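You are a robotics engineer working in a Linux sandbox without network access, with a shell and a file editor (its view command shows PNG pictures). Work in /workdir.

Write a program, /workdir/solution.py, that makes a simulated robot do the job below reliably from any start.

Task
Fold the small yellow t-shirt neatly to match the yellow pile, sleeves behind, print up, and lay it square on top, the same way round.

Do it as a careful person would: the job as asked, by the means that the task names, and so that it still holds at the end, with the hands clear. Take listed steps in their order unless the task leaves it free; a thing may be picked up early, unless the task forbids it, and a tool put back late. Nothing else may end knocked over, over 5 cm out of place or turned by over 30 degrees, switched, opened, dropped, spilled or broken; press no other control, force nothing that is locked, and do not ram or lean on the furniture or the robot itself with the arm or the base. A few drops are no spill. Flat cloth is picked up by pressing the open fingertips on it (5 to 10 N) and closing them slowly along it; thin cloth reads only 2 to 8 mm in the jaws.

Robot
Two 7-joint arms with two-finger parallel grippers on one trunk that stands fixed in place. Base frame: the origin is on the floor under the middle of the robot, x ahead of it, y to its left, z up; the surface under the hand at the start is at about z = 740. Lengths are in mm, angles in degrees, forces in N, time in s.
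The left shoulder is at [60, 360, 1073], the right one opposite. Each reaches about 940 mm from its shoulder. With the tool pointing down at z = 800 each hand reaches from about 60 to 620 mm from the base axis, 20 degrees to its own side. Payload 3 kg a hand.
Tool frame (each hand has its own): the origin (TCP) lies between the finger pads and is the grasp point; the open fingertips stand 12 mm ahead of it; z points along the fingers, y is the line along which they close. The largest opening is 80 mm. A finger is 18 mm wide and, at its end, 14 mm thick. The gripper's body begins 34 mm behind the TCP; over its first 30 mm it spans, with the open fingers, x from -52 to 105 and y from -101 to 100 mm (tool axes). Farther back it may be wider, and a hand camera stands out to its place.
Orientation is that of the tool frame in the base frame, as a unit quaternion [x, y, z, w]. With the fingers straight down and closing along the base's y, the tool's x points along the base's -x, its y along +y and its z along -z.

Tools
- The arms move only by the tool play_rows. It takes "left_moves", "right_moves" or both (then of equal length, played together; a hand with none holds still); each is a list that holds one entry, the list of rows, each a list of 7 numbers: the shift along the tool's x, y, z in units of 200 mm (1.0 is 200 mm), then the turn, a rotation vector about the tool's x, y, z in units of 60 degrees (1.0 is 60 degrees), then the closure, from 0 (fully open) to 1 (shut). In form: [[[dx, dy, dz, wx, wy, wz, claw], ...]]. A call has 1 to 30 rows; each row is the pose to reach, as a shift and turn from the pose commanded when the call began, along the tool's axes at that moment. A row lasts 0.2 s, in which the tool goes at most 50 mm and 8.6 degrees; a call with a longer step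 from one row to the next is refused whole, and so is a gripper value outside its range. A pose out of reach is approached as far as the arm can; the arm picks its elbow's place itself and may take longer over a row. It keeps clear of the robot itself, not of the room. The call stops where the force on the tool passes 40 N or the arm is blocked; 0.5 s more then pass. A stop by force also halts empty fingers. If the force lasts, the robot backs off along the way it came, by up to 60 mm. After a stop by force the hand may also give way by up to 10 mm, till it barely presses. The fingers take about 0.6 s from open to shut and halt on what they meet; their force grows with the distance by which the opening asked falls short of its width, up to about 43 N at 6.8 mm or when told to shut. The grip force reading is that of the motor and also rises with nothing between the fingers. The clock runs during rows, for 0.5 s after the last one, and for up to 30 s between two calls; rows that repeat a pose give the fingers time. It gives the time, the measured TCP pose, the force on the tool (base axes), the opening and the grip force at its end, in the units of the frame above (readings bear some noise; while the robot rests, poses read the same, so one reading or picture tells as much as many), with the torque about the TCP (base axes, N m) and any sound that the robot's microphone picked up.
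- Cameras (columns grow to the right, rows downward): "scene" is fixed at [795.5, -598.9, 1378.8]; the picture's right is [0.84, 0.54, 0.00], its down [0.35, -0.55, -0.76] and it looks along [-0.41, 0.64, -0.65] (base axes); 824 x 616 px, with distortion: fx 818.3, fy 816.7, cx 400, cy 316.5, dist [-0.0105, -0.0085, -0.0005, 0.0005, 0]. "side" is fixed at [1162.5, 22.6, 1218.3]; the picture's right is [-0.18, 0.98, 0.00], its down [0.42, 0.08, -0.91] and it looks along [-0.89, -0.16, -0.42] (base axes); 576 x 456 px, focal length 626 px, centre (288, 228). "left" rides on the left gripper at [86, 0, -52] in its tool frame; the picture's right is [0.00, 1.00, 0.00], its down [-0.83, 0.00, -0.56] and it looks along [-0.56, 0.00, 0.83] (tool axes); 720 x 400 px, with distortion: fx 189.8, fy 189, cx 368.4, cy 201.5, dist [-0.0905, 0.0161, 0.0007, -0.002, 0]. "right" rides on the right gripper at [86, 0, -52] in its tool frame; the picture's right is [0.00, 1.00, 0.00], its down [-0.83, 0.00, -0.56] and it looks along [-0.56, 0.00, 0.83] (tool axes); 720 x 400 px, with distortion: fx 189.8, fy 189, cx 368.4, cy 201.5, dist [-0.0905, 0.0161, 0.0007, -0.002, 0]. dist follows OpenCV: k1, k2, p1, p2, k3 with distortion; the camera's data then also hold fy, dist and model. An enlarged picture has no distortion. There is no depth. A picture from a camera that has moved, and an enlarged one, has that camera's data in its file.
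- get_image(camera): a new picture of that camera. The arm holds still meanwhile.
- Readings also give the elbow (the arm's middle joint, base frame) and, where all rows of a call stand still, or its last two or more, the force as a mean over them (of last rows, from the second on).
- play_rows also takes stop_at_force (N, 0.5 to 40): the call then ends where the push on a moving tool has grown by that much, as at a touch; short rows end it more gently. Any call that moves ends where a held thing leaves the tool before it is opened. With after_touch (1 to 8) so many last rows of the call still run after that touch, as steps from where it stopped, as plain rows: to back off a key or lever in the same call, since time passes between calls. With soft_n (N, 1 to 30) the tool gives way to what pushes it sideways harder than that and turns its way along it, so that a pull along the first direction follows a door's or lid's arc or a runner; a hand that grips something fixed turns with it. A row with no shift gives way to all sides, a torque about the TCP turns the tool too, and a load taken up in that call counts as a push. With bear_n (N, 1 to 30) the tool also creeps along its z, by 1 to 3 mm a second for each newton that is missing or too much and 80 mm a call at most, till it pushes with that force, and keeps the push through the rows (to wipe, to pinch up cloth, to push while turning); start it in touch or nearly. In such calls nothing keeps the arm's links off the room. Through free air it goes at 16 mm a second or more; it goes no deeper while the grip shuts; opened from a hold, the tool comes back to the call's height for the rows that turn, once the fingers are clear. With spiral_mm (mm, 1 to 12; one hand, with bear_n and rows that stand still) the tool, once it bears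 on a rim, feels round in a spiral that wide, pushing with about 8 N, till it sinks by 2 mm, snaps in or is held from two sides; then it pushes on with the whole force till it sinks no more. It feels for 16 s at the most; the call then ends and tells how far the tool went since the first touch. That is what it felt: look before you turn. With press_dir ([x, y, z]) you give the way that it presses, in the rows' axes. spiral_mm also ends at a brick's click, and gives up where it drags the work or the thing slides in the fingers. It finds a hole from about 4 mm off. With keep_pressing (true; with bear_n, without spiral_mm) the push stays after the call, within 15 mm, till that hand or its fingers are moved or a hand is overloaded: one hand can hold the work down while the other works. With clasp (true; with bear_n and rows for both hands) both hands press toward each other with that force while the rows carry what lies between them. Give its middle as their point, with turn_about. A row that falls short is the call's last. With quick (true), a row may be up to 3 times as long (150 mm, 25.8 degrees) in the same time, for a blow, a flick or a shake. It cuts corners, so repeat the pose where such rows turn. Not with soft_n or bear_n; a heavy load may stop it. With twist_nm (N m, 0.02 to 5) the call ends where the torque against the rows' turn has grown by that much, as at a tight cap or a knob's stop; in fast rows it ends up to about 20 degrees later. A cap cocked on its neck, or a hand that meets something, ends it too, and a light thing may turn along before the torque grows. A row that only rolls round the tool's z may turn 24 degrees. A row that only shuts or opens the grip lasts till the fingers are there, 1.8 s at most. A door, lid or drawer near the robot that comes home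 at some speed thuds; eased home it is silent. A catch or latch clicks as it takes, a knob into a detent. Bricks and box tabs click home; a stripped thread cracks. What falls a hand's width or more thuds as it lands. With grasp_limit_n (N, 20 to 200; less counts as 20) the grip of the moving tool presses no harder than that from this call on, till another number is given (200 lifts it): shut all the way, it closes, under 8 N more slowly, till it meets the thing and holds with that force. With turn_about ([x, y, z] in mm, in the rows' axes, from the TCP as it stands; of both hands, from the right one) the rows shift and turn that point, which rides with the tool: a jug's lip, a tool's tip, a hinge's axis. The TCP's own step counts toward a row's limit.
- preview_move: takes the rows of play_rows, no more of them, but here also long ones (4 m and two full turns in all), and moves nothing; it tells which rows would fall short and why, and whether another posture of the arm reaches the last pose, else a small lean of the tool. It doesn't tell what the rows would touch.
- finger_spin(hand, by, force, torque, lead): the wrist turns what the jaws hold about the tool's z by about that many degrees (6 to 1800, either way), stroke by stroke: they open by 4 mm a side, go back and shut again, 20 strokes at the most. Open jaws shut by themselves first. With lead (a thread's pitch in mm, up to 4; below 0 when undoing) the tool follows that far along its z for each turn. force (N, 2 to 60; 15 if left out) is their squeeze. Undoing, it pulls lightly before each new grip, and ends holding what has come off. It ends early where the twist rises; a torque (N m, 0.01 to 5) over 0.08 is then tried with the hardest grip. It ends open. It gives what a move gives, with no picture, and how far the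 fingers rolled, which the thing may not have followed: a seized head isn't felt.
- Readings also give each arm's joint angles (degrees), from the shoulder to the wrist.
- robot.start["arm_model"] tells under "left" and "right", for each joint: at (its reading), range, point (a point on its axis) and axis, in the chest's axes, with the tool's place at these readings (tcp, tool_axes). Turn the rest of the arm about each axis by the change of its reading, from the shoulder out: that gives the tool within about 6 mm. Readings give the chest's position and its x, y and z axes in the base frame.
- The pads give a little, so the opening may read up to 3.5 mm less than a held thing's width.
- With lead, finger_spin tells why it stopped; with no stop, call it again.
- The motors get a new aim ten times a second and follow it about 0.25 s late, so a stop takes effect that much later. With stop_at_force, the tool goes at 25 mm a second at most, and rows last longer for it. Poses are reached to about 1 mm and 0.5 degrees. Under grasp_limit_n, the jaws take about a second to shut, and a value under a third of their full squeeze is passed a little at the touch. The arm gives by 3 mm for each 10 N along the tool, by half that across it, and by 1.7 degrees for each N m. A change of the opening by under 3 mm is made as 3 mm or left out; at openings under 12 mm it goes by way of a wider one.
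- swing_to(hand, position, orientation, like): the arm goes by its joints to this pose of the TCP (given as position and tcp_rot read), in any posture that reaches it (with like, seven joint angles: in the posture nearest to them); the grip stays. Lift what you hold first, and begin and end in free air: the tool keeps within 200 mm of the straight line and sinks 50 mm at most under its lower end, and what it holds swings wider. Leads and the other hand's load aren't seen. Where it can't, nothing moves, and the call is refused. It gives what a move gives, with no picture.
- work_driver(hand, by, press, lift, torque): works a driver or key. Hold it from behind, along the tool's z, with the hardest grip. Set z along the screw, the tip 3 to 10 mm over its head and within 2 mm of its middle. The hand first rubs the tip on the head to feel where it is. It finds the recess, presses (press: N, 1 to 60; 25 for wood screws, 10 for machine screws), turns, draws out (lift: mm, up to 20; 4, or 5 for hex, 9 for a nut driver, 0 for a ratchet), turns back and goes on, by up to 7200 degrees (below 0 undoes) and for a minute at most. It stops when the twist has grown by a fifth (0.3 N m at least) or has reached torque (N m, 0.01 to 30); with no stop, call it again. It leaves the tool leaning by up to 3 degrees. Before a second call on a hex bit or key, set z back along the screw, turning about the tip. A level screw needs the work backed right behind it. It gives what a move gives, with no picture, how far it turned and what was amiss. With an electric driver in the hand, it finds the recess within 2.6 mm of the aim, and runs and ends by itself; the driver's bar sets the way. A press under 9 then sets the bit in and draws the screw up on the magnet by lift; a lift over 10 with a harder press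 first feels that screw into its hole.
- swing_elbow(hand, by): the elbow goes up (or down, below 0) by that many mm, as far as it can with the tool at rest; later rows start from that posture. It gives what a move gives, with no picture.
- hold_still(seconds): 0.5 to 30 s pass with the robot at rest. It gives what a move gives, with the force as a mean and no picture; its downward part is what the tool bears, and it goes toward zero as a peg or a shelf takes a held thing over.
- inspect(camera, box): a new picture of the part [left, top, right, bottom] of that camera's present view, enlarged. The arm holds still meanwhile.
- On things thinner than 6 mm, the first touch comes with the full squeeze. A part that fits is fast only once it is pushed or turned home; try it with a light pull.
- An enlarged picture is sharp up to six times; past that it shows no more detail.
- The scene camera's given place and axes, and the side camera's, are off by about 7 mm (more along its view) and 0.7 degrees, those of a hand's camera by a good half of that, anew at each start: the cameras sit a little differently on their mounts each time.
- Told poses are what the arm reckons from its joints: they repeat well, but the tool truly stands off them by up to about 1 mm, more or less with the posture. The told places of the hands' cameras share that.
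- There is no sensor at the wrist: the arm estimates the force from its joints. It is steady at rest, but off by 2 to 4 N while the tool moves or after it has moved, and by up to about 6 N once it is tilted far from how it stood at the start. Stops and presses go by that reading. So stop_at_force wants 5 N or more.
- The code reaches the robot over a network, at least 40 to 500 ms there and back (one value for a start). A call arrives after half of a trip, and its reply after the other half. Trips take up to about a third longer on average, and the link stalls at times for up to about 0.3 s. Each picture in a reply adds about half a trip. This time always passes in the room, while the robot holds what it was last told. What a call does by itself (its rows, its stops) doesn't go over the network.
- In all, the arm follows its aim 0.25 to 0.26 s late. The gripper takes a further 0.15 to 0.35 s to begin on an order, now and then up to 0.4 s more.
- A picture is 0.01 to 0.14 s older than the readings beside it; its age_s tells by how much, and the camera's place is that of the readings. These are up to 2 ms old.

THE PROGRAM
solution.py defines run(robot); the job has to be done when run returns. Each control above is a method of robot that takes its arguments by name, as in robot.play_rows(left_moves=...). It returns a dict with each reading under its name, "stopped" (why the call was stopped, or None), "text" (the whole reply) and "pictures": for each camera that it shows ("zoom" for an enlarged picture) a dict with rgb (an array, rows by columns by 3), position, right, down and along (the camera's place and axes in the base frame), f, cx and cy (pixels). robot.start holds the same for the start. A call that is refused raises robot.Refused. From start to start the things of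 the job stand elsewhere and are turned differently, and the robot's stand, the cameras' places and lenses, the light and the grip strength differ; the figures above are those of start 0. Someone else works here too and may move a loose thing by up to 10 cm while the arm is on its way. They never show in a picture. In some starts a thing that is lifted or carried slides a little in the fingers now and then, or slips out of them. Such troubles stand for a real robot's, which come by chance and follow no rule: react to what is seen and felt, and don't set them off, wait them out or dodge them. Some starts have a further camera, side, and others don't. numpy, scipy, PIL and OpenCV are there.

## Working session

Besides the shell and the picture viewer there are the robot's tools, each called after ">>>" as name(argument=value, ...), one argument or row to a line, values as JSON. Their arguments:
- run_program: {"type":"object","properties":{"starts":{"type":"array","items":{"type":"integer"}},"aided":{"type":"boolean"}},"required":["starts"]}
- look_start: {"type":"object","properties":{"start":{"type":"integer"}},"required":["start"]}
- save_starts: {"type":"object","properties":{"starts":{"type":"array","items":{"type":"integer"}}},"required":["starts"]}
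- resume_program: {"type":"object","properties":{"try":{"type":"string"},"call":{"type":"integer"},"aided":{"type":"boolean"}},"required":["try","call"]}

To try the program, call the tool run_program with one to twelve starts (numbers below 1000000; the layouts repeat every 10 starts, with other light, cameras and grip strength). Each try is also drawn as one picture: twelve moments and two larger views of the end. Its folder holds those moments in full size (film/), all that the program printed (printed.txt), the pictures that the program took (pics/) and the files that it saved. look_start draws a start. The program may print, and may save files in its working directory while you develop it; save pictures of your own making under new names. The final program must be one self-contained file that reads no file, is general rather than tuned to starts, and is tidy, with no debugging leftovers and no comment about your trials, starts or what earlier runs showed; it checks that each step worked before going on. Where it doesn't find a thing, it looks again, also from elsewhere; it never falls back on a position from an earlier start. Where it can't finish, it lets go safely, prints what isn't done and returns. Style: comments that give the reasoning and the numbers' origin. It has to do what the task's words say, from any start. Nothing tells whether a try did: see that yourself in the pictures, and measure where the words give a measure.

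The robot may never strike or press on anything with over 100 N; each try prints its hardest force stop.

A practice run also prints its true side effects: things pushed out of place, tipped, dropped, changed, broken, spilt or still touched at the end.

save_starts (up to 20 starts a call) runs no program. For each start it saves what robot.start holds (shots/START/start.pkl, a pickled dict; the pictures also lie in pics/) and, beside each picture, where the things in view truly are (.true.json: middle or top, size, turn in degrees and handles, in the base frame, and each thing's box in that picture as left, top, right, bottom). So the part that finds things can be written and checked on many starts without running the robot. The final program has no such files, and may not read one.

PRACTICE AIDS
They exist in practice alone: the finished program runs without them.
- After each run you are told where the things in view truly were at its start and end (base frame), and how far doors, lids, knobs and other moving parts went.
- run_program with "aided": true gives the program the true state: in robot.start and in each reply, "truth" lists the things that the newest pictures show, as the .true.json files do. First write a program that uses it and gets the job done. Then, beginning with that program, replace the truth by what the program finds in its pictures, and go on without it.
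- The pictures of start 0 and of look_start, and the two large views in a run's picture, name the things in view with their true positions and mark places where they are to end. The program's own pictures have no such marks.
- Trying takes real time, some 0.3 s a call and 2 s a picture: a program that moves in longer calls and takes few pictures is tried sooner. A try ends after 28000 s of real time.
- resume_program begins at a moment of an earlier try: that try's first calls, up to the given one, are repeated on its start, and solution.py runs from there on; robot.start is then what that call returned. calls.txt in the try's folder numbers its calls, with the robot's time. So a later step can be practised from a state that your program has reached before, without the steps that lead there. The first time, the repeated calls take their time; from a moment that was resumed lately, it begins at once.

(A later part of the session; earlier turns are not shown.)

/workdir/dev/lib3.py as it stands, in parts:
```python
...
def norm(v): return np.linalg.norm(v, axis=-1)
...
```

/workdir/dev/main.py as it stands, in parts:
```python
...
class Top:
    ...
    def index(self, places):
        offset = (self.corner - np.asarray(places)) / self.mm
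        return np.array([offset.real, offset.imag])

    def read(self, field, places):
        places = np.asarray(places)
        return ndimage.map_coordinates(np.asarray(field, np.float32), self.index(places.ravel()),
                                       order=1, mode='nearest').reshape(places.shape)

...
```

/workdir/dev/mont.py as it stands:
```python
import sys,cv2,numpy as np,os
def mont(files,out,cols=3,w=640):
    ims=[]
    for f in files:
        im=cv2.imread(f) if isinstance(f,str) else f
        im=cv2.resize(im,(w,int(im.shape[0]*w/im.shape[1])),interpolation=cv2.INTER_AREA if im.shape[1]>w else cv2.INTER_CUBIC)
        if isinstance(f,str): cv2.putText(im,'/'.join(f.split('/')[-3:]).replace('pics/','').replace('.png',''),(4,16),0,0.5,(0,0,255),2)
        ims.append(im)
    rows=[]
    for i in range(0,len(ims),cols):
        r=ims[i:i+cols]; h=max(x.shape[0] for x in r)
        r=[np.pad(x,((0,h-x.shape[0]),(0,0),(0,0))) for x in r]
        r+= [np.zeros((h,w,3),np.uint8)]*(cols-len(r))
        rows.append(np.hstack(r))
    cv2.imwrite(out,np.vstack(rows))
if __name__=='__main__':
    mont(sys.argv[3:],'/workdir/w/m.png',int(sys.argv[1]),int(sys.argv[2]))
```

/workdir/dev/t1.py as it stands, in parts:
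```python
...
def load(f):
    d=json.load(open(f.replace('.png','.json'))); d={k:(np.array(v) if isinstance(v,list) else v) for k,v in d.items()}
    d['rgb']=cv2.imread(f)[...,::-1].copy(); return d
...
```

View /workdir/w/m.png

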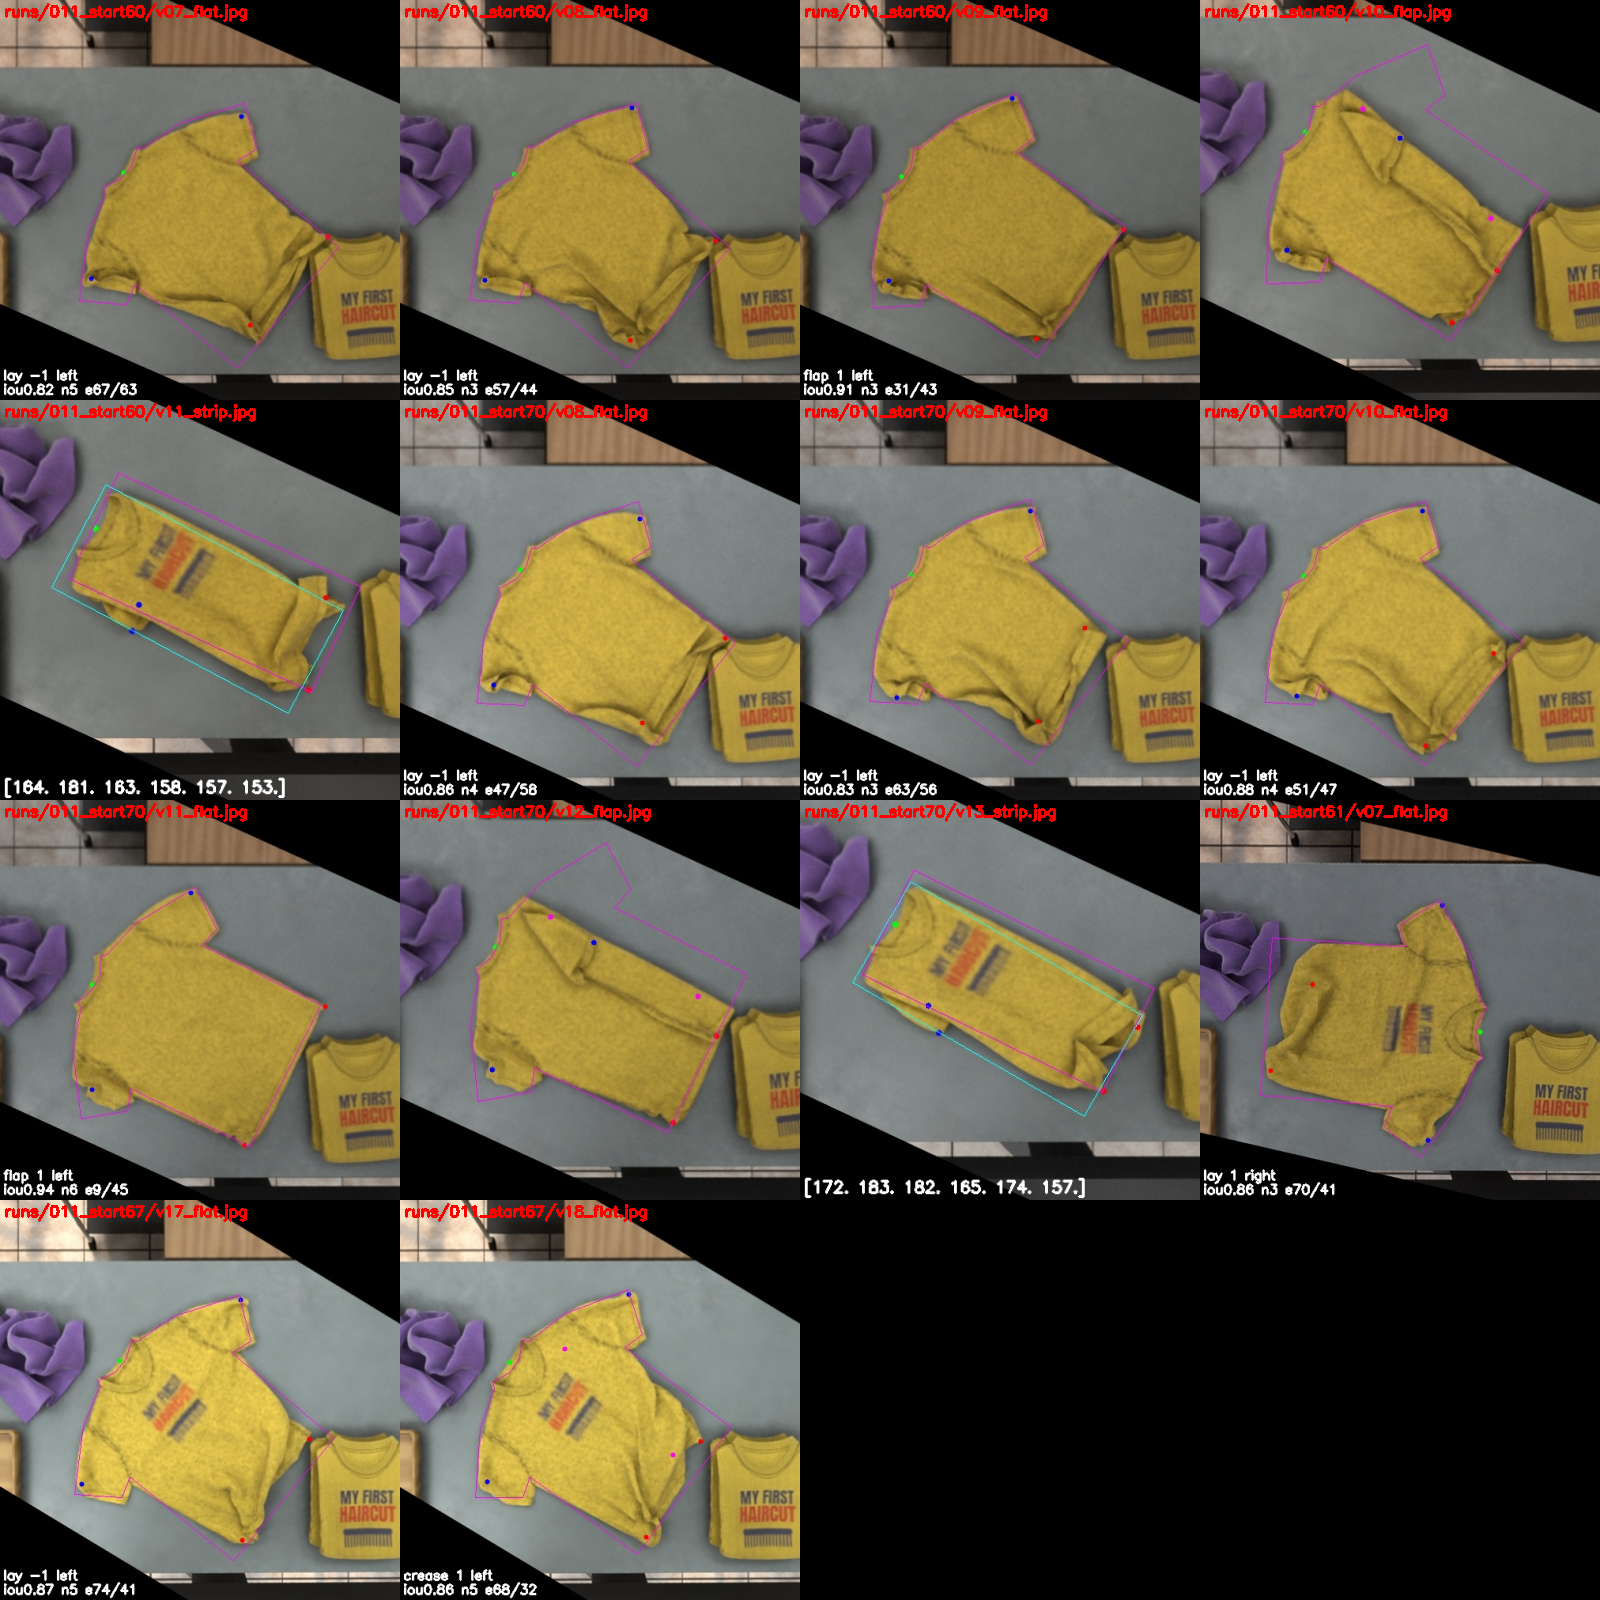

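```bash
cd /workdir; cat > dev/armfit2.py <<'E'
import pickle,glob,collections,re,numpy as np
np.set_printoptions(precision=1,suppress=True,linewidth=200)
D=[]
for f in glob.glob('/workdir/runs/009_*/prev.pkl'): D+=pickle.load(open(f,'rb'))
SH=dict(left=np.array([60.,360,1073]),right=np.array([60.,-360,1073]))
def unit(v): return v/np.linalg.norm(v)
def pts(h,p,R):
    z=R[:,2]; f=p-207*z; d=SH[h]-f; b=unit(d-(d@z)*z); w=f+88*b; side=np.cross(z,b)
    d=w-SH[h]; L=np.linalg.norm(d); a=(326.6**2-392.8**2+L*L)/(2*L); up=unit(np.array([0,0,1.])-d[2]*d/L/L)
    e=SH[h]+a*d/L+np.sqrt(max(326.6**2-a*a,0))*up
    if np.cross(-b,side)[2]<0: side=-side
    lin=lambda a,b,n: a+np.linspace(0,1,n)[:,None]*(b-a)
    return dict(fore=lin(e,w+.35*(e-w),5),bulgeL=lin(w+.3*(e-w),w,3)+70*side,bulgeR=lin(w+.3*(e-w),w,3)-70*side,wrist=w[None],hand=lin(f-30*z,p-120*z,3),body=lin(p-65*z-70*R[:,1],p-65*z+70*R[:,1],3),cam=(p-60*z+80*R[:,0])[None])
X=[];Y=[];C=[]
for tag,P,r in D:
    t=r['text']
    if t.startswith('REF'): continue
    bad={}
    for m in re.finditer(r'(left|right) hand would fall short: row ([\d, ]+) \(row (\d+): ([^;]*);',t): bad[m[1]]=(int(m[3])-1,m[4])
    n=len(next(iter(P.values()))); first=min([v[0] for v in bad.values()]+[n]); why=[v[1] for v in bad.values() if v[0]==first]
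    if tag=='pair':
        for i in range(max(0,min(first,n-1)-1),min(first+1,n)):
            y=i==first
            if y and not any('other arm' in w for w in why): continue
            A=pts('left',P['left'][i][0][:3],P['left'][i][1]);B=pts('right',P['right'][i][0][:3],P['right'][i][1])
            X.append({(a,b):np.linalg.norm(A[a][:,None]-B[b][None],axis=-1).min() for a in A for b in B});Y.append(y);C.append((P['left'][i],P['right'][i]))
Y=np.array(Y); keys=list(X[0]); M=np.array([[x[k] for k in keys] for x in X]); names=list(A)
print(len(Y),Y.sum())
I=np.array([[names.index(a),names.index(b)] for a,b in keys])
from scipy.optimize import differential_evolution
def cl(r): return (M-np.array(r)[I].sum(1)).min(1)
o=differential_evolution(lambda r:np.logaddexp(0,cl(r)*np.where(Y,1,-1)/5).clip(0,5).sum(),[(-30,110)]*len(names),seed=0,popsize=25,tol=1e-3); print(dict(zip(names,o.x.round())),o.fun)
c=cl(o.x)
for lo in range(-40,70,10): m=(c>=lo)&(c<lo+10); print(lo,m.sum(),Y[m].sum())
print((c>=70).sum(),Y[c>=70].sum())
print(collections.Counter(keys[k] for k in (M-o.x[I].sum(1)).argmin(1)[Y]))
E
python3 dev/armfit2.py; grep -n -B6 -A2 "meet the other" runs/011_start{60,70}/log.txt | cut -c1-230
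```

```text
2660 154
{'fore': np.float64(15.0), 'bulgeL': np.float64(77.0), 'bulgeR': np.float64(30.0), 'wrist': np.float64(71.0), 'hand': np.float64(11.0), 'body': np.float64(-25.0), 'cam': np.float64(92.0)} 248.94456390107595
-40 15 14
-30 16 16
-20 33 22
-10 30 18
0 44 18
10 54 5
20 66 8
30 68 2
40 71 1
50 70 4
60 60 2
2095 9
Counter({('hand', 'bulgeL'): 73, ('bulgeR', 'bulgeL'): 47, ('bulgeR', 'hand'): 14, ('cam', 'bulgeL'): 9, ('wrist', 'bulgeL'): 6, ('bulgeR', 'cam'): 4, ('bulgeL', 'bulgeL'): 1})
runs/011_start60/log.txt-80-   truth {'top_z': 783.0, 'own_corners': [[309.0, 15.0, 742.0], [451.0, -12.0, 745.0], [440.0, 278.0, 753.0], [400.0, 288.0, 752.0]], 'lies_open': 0.47, 'neck': [559.0, 345.0, 742.0]}
runs/011_start60/log.txt-81-pile (386.43-169.93j) -176.03 3.15 31.5
runs/011_start60/log.txt-82-waist cost 0.08
runs/011_start60/log.txt-83-   MISS left 84.38 [406.5+194.5j  16.8  +0.j  -30.6  +0.j   12.   -7.1j  50.   +0.j ]
runs/011_start60/log.txt-84-   MISS right 77.59 [507.8+134.5j  16.8  +0.j  149.4  +0.j  -12.   +7.1j  50.   +0.j ]
runs/011_start60/log.txt-85-  t=200.3 (22 rows) L [407. 195. 841.] y-31 w49.6 F[ 0.5 -0.6 -0.6] R [509. 135. 834.] y149 w50.0 F[-1.3  1.9  0.1]
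runs/011_start60/log.txt:86:   TEXT ['left hand out of reach, approached as far as the arm can: row 17 (row 17: the arm would meet the other arm; short by 7.0 mm and 0.0 degrees)', "left joints allow a turn about the tool's z of: 
runs/011_start60/log.txt-87-MISHAP the left arm fell short
runs/011_start60/log.txt-88-  t=205.1 (19 rows) L [ 546.  233. 1185.] y-15 w79.5 F[ 0.7 -0.4 -0.5] R [ 545. -234. 1184.] y15 w77.7 F[-1.6  0.9  0.9]
--
runs/011_start70/log.txt-104-waist cost 0.07
runs/011_start70/log.txt-105-  t=248.7 (21 rows) L [408. 204. 760.] y-31 w49.7 F[ 0.4  0.3 10.6] R [516. 139. 759.] y149 w49.9 F[-1.2  0.   2.1]
runs/011_start70/log.txt-106-  t=254.8 (3 rows) L [408. 204. 772.] y-31 w6.2 F[ 0.8  1.  -1.2] R [515. 138. 771.] y149 w6.5 F[-0.8 -0.3 -0.7]
runs/011_start70/log.txt-107-   MISS left 213.71 [501.9-99.6j 297.  +0.j  -85.5 +0.j    1.1-14.j    0.  +0.j ]
runs/011_start70/log.txt-108-   MISS right 202.52 [511.6-224.3j 297.   +0.j   94.5  +0.j   -1.1 +14.j    0.   +0.j ]
runs/011_start70/log.txt-109-  t=258.8 (21 rows) L [ 444.  106. 1034.] y-59 w5.3 F[ 0.6 -2.5 -0.5] R [ 509.  -22. 1034.] y119 w6.5 F[-0.9  3.1 -2.2]
runs/011_start70/log.txt:110:   TEXT ['left hand out of reach, approached as far as the arm can: row 14 (row 14: the arm would meet the other arm; short by 20.0 mm and 3.0 degrees)', "left joints allow a turn about the tool's z of
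runs/011_start70/log.txt-111-MISHAP the left arm fell short
runs/011_start70/log.txt-112-trail left 0.32 (750+237j) 22.0
runs/011_start70/log.txt-113-  t=267.2 (30 rows) L [549. 157. 986.] y-68 w5.3 F[ 0.3  1.3 -2. ] R [ 399.  -89. 1119.] y37 w79.9 F[-0.6 -0.8 -1.7]
runs/011_start70/log.txt-114-  t=272.2 (7 rows) L [749. 238. 828.] y-68 w5.3 F[ 0.5  2.2 -1.6] R [ 438.  144. 1146.] y53 w79.9 F[ 0.1  0.3 -0.7]
runs/011_start70/log.txt-115-   truth {'top_z': 836.0, 'own_corners': [[579.0, 239.0, 742.0], [528.0, 83.0, 743.0], [591.0, 100.0, 747.0], [643.0, 238.0, 744.0]], 'lies_open': 0.26, 'neck': [609.0, 181.0, 781.0]}
runs/011_start70/log.txt-116-TAIL 0 273.03
runs/011_start70/log.txt-117-   MISS right 233.75 [547. +89.4j  13.  +0.j  128.6 +0.j    0.  +0.j   60.  +0.j ]
runs/011_start70/log.txt-118-  t=275.3 (16 rows) R [502. 112. 981.] y97 w67.0 F[ 0.  -1.4 -0.3]
runs/011_start70/log.txt:119:   TEXT ['right hand out of reach, approached as far as the arm can: row 6 (row 6: the arm would meet the other arm; short by 5.0 mm and 1.0 degrees)', "right joints allow a turn about the tool's z of:
runs/011_start70/log.txt-120-MISHAP the right arm fell short
runs/011_start70/log.txt-121-trail left 0.25 (419+356j) 128.0
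```

```bash
cd /workdir; cat > dev/armfit3.py <<'E'
import re,numpy as np,pickle
exec(open('/workdir/dev/armfit2.py').read().split("I=np.array")[0])
from scipy.optimize import differential_evolution
def cu(z): return z/(np.abs(z)+1e-9)
S2=dict(left=60+360j,right=60-360j)
def conv(k):
    p=np.array([c[k][0][:3] for c in C]); R=np.array([c[k][1] for c in C]); z=R[:,:,2]
    lean=cu(z[:,0]+1j*z[:,1])*np.degrees(np.arccos(np.clip(-z[:,2],-1,1)))
    return p[:,0]+1j*p[:,1],p[:,2]-740,lean,cu(R[:,0,1]+1j*R[:,1,1])/1j
PL,PR=conv(0),conv(1)
def balls(h,place,height,lean,yaw,q):
    t=np.radians(np.abs(lean)); back,up=-np.sin(t)*cu(lean),np.cos(t)
    top=place+207*back; out=cu(top-S2[h]); wrist=top-88*out; H=height+207*up; Hw=H+88*(back*np.conj(out)).real
    fore=0.75*(S2[h]-wrist); rise=630-Hw
    return [(place+110*back,height+110*up,q[0]),(top+q[7]*back,H+q[7]*up,q[1]),(wrist,Hw,q[2]),(wrist+1j*q[6]*out,Hw,q[3]),(wrist+1j*q[6]*out+.3*fore,Hw+.3*rise,q[4]),(wrist+.55*fore,Hw+.55*rise,q[5]),
       (place+60*back+70j*yaw,height+60*up,40),(place+60*back-70j*yaw,height+60*up,40),(place+60*back-80*yaw,height+60*up,40)]
def cl(q,n=9):
    A,B=balls('left',*PL,q)[:n],balls('right',*PR,q)[:n]
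    return np.min([np.hypot(abs(a-b),ha-hb)-ra-rb for a,ha,ra in A for b,hb,rb in B],0)
o=differential_evolution(lambda r:np.logaddexp(0,cl(r)*np.where(Y,1,-1)/5).clip(0,5).sum(),[(40,95)]*6+[(30,90),(0,40)],seed=0,popsize=10,tol=1e-2,maxiter=60); print(o.x,o.fun)
for q in (o.x,[50,60,65,60,55,55,70,15]):
  c=cl(q); print([(lo,int(((c>=lo)&(c<lo+10)).sum()),int(Y[(c>=lo)&(c<lo+10)].sum())) for lo in range(-50,80,10)],(c>=80).sum(),Y[c>=80].sum())
for i in np.where(Y&(cl(o.x)>25))[0]: print(round(cl(o.x)[i]),[np.round(v[i],1) for v in PL[:3]],[np.round(v[i],1) for v in PR[:3]])
E
python3 dev/armfit3.py | cut -c1-250
```

```text
2660 154
[66.6 40.  86.7 84.2 65.8 40.  35.9 30.6] 232.44517354011447
[(-50, 12, 10), (-40, 20, 18), (-30, 22, 20), (-20, 24, 20), (-10, 46, 27), (0, 54, 19), (10, 69, 4), (20, 98, 4), (30, 98, 1), (40, 96, 3), (50, 107, 5), (60, 83, 3), (70, 65, 0)] 1846 2
[(-50, 19, 15), (-40, 22, 21), (-30, 27, 14), (-20, 29, 14), (-10, 43, 16), (0, 47, 10), (10, 48, 5), (20, 58, 2), (30, 57, 5), (40, 82, 3), (50, 59, 1), (60, 79, 1), (70, 85, 4)] 1968 8
47 [np.complex128(334.9+220.2j), np.float64(15.0), np.complex128(7.2-8.3j)] [np.complex128(425.5+115.3j), np.float64(15.0), np.complex128(-7.2+8.3j)]
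82 [np.complex128(650.8-201.3j), np.float64(15.0), np.complex128(3.8-10.4j)] [np.complex128(403-231.7j), np.float64(15.0), np.complex128(6.3+0.8j)]
60 [np.complex128(470.1-163.1j), np.float64(221.8), np.complex128(-9.9-10.9j)] [np.complex128(377.3-264.5j), np.float64(221.8), np.complex128(9.9+10.9j)]
51 [np.complex128(620.1-243.8j), np.float64(15.0), np.complex128(-3.4-22.7j)] [np.complex128(501.4-280.1j), np.float64(15.0), np.complex128(19+5.8j)]
47 [np.complex128(307.4+395.3j), np.float64(15.0), np.complex128(5.1-6j)] [np.complex128(404.5+280.5j), np.float64(15.0), np.complex128(-5.1+6j)]
57 [np.complex128(547.9-254.3j), np.float64(16.8), np.complex128(-8.4-6.8j)] [np.complex128(387.3-261.2j), np.float64(16.8), np.complex128(13.4+0.6j)]
30 [np.complex128(353.8+316.2j), np.float64(15.0), np.complex128(5.3-5.7j)] [np.complex128(444.7+218.6j), np.float64(15.0), np.complex128(-5.3+5.7j)]
27 [np.complex128(404.4-207.7j), np.float64(15.0), np.complex128(-4.5-4.3j)] [np.complex128(305.4-302.1j), np.float64(15.0), np.complex128(4.5+4.3j)]
61 [np.complex128(385.8+229.6j), np.float64(94.8), np.complex128(6.1-13.2j)] [np.complex128(443.9+102.9j), np.float64(94.8), np.complex128(-6.1+13.2j)]
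52 [np.complex128(570.8-209j), np.float64(15.0), np.complex128(-5.8-6.7j)] [np.complex128(471.8-323.5j), np.float64(15.0), np.complex128(5.8+6.7j)]
61 [np.complex128(367.7+195.1j), np.float64(15.0), np.complex128(13.4-10.8j)] [np.complex128(468.7+114.3j), np.float64(15.0), np.complex128(-13.4+10.8j)]
335 [np.complex128(515.3+417.5j), np.float64(15.0), np.complex128(-0.4-0.2j)] [np.complex128(228-26.3j), np.float64(15.0), np.complex128(0.4+0.2j)]
46 [np.complex128(637.3-184.7j), np.float64(15.0), np.complex128(-8-13.3j)] [np.complex128(555.9-274.3j), np.float64(15.0), np.complex128(10.2+11.2j)]
54 [np.complex128(575.1-182.2j), np.float64(15.0), np.complex128(-5.3-4.3j)] [np.complex128(449.1-282.9j), np.float64(15.0), np.complex128(5.3+4.3j)]
56 [np.complex128(342.7+290.3j), np.float64(15.0), np.complex128(11.8-5.2j)] [np.complex128(481.1+229.1j), np.float64(15.0), np.complex128(-11.8+5.2j)]
```

```bash
cd /workdir; python3 dev/mont.py 6 270 $(ls runs/011_start67/v*{tail,diag}.jpg | sort) $(ls runs/011_start60/v*{tail,diag}.jpg | sort); grep -h "TAIL" runs/011_start{60,61,64,65,67,69,70,72,77,78}/log.txt | tr '\n' ' '
```

```text
TAIL 0 267.53 TAIL 1 449.02 TAIL 0 361.66 TAIL 1 354.15 TAIL 2 342.7 TAIL 3 348.6 TAIL 4 393.23 TAIL 0 245.63 TAIL 1 448.56 TAIL 0 404.51 TAIL 0 236.98 TAIL 0 244.85 TAIL 0 245.95 TAIL 0 244.0 TAIL 0 235.76 TAIL 0 242.09 TAIL 0 240.96 TAIL 0 238.76 TAIL 0 260.22 TAIL 0 420.17 TAIL 1 400.91 TAIL 2 394.73 TAIL 3 420.51 TAIL 4 427.77 TAIL 0 402.27 TAIL 1 421.86 TAIL 2 390.87 TAIL 3 406.18 TAIL 4 385.5 TAIL 0 238.4 TAIL 1 415.89 TAIL 2 459.62 TAIL 0 238.36 TAIL 1 399.76 TAIL 2 459.43 TAIL 0 273.03 TAIL 0 281.94 TAIL 1 395.85 TAIL 2 415.57 TAIL 3 453.33 TAIL 0 243.5 TAIL 1 386.12 TAIL 2 405.01 TAIL 3 451.32 TAIL 0 237.54 
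```

View /workdir/w/m.png

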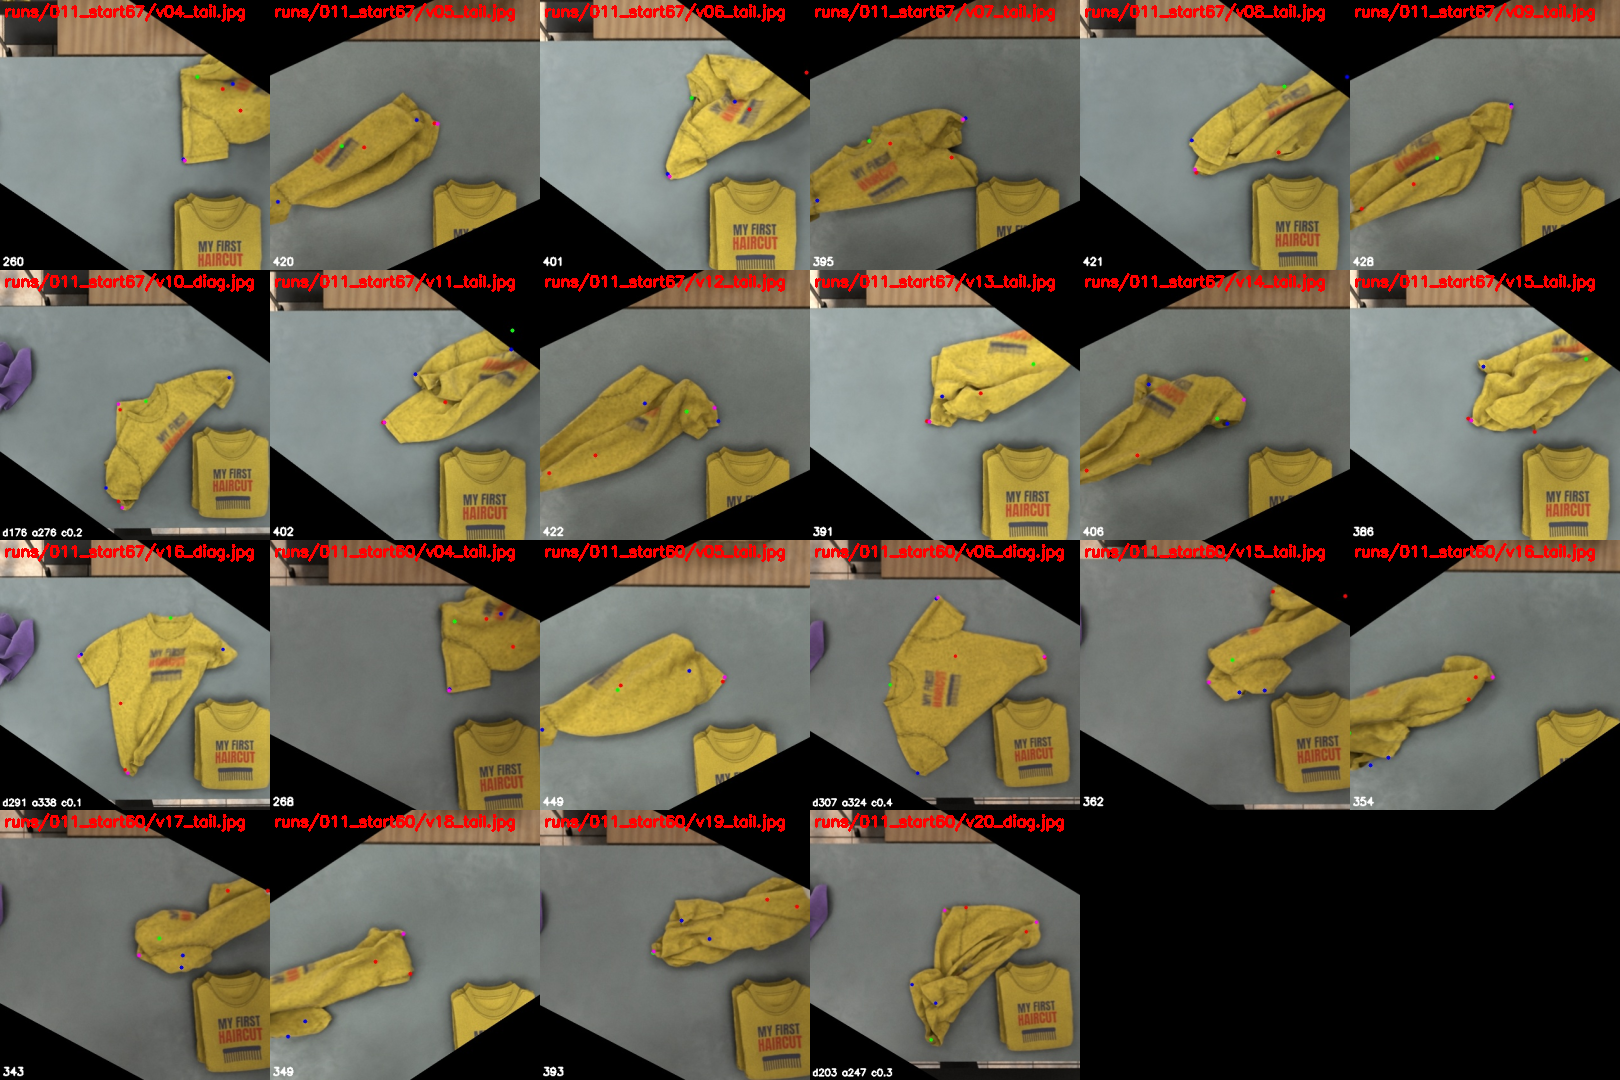

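```bash
cd /workdir; grep -h -E "^(FLAP|STRIP|drape|lay|FLAT|  side)" runs/011_start{60,70,67}/log.txt | cut -c1-330
```

```text
lay 1.14 (456-37j) 132.0 42.0 335.0
lay 0.66 (369+200j) 72.0 -18.0 482.48
  side 1 [104.1+225.3j 212.8+142.1j 335.3+142.8j] [24.3 70.5 67.1]
  side -1 [ 74.6+211.9j 213.8+144.5j 400.  +86.6j] [36.5 69.5 63.5]
FLAT (617.6+279.43j) -129.89 miss 17.102764 iou 0.82 neck 5.166578 up 0 smooth 1
lay 0.66 (369+200j) 72.0 -18.0 482.48
  side 1 [ 94.5+232.6j 212.9+144.2j 355.4+117.7j] [13.1 69.  56.7]
  side -1 [ 88.2+209.5j 207.8+139.5j 392.5+106.7j] [35.5 69.  44.4]
FLAT (619.48+295.69j) -130.34 miss 14.410716 iou 0.85 neck 2.8614128 up 0 smooth 1
lay 0.66 (369+200j) 72.0 -18.0 482.48
  side 1 [ 94.1+233.7j 216.2+145.8j 376.8+132.5j] [12.  70.5 30.6]
  side -1 [ 80.7+206.9j 218.7+148.7j 402. +107.j ] [39.2 70.5 43. ]
FLAT (613.48+317.37j) -123.85 miss 8.512379 iou 0.91 neck 3.188172 up 0 smooth 1
FLAP [np.float64(99.68604041861164), np.float64(66.41044039029964)] hem middle -18.4
drape 0.53 (525+137j) 62.0 1.0 left
STRIP (557.95+336.16j) -115.1 planned (541.12+359.02j) -118.0 slant -5.54 ends [-10.1 383.9] sides [[-102.0, -117.0, -101.0, -97.0, -104.0, -100.0], [62.0, 63.0, 62.0, 60.0, 53.0, 52.0]] width [[163.9 180.6 163.4 157.7 156.6 152.5]]
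lay 0.95 (450-38j) 138.0 48.0 335.0
lay 1.02 (456-44j) 132.0 42.0 335.0
lay 0.64 (369+194j) 72.0 -18.0 482.48
  side 1 [116. +224.7j 212.4+142.5j 354.9+146.8j] [32.9 70.  47.2]
  side -1 [ 71. +206.7j 220.3+150.8j 403.9 +92.4j] [42.7 70.5 57.7]
FLAT (615.98+282.98j) -128.63 miss 13.41318 iou 0.86 neck 3.7725608 up 0 smooth 1
lay 0.64 (369+194j) 72.0 -18.0 482.48
  side 1 [104.4+230.6j 209.3+139.5j 343.5+127.3j] [20.4 70.  62.8]
  side -1 [ 90.4+207.7j 209.2+140.2j 404.5 +94.3j] [37.3 69.4 55.8]
FLAT (618.51+296.75j) -128.45 miss 15.943924 iou 0.83 neck 2.7689972 up 0 smooth 1
lay 0.64 (369+194j) 72.0 -18.0 482.48
  side 1 [ 97.6+229.7j 209.2+140.3j 359.8+122.2j] [17.1 69.4 50.6]
  side -1 [ 71.3+201.8j 208.4+140.4j 381.1+133.2j] [47.1 68.8 26.8]
FLAT (616.85+306.07j) -128.56 miss 11.465505 iou 0.88 neck 3.6625404 up 0 smooth 1
lay 0.64 (369+194j) 72.0 -18.0 482.48
  side 1 [ 92. +235.8j 218.4+149.4j 403.6+147.3j] [ 9.4 69.9  3.1]
  side -1 [103. +202.3j 221.9+155.2j 392.3+151.1j] [44.6 69.5  9.8]
FLAT (598.13+330.61j) -116.33 miss 5.966577 iou 0.94 neck 5.713098 up 0 smooth 1
FLAP [np.float64(95.85790669748921), np.float64(86.40152497725433)] hem middle -2.42
drape 0.54 (525+131j) 60.0 1.0 left
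STRIP (564.17+341.71j) -116.13 planned (548.53+351.76j) -120.0 slant -5.14 ends [ -9.3 409. ] sides [[-105.0, -116.0, -115.0, -99.0, -111.0, -92.0], [67.0, 67.0, 68.0, 66.0, 64.0, 65.0]] width [[172.4 183.1 182.5 165.1 174.4 157.3]]
lay 0.49 (463-100j) 140.0 50.0 335.0
lay 0.58 (475-100j) 144.0 54.0 335.0
lay 1.09 (357+119j) 74.0 -16.0 482.48
  side 1 [102.5+241.8j 214.7+145.8j 343.9+104.6j] [12.9 69.3 73.7]
  side -1 [ 85. +227.5j 219.3+149.8j 395.8+109.2j] [18.2 70.4 41.2]
FLAT (620.82+215.3j) -129.5 miss 12.968039 iou 0.87 neck 4.5018177 up 1 smooth 1
lay 1.09 (357+119j) 74.0 -16.0 482.48
  side 1 [103.6+241.4j 204.5+136.8j 349.1+107.1j] [14.1 69.1 68.1]
  side -1 [ 85.3+220.5j 218.7+148.6j 413.1+119.5j] [25.  70.6 32.5]
FLAT (619.45+228.21j) -126.28 miss 13.571934 iou 0.86 neck 5.4994164 up 1 smooth 1
drape 0.68 (538-25j) 82.0 -1.0 left
```

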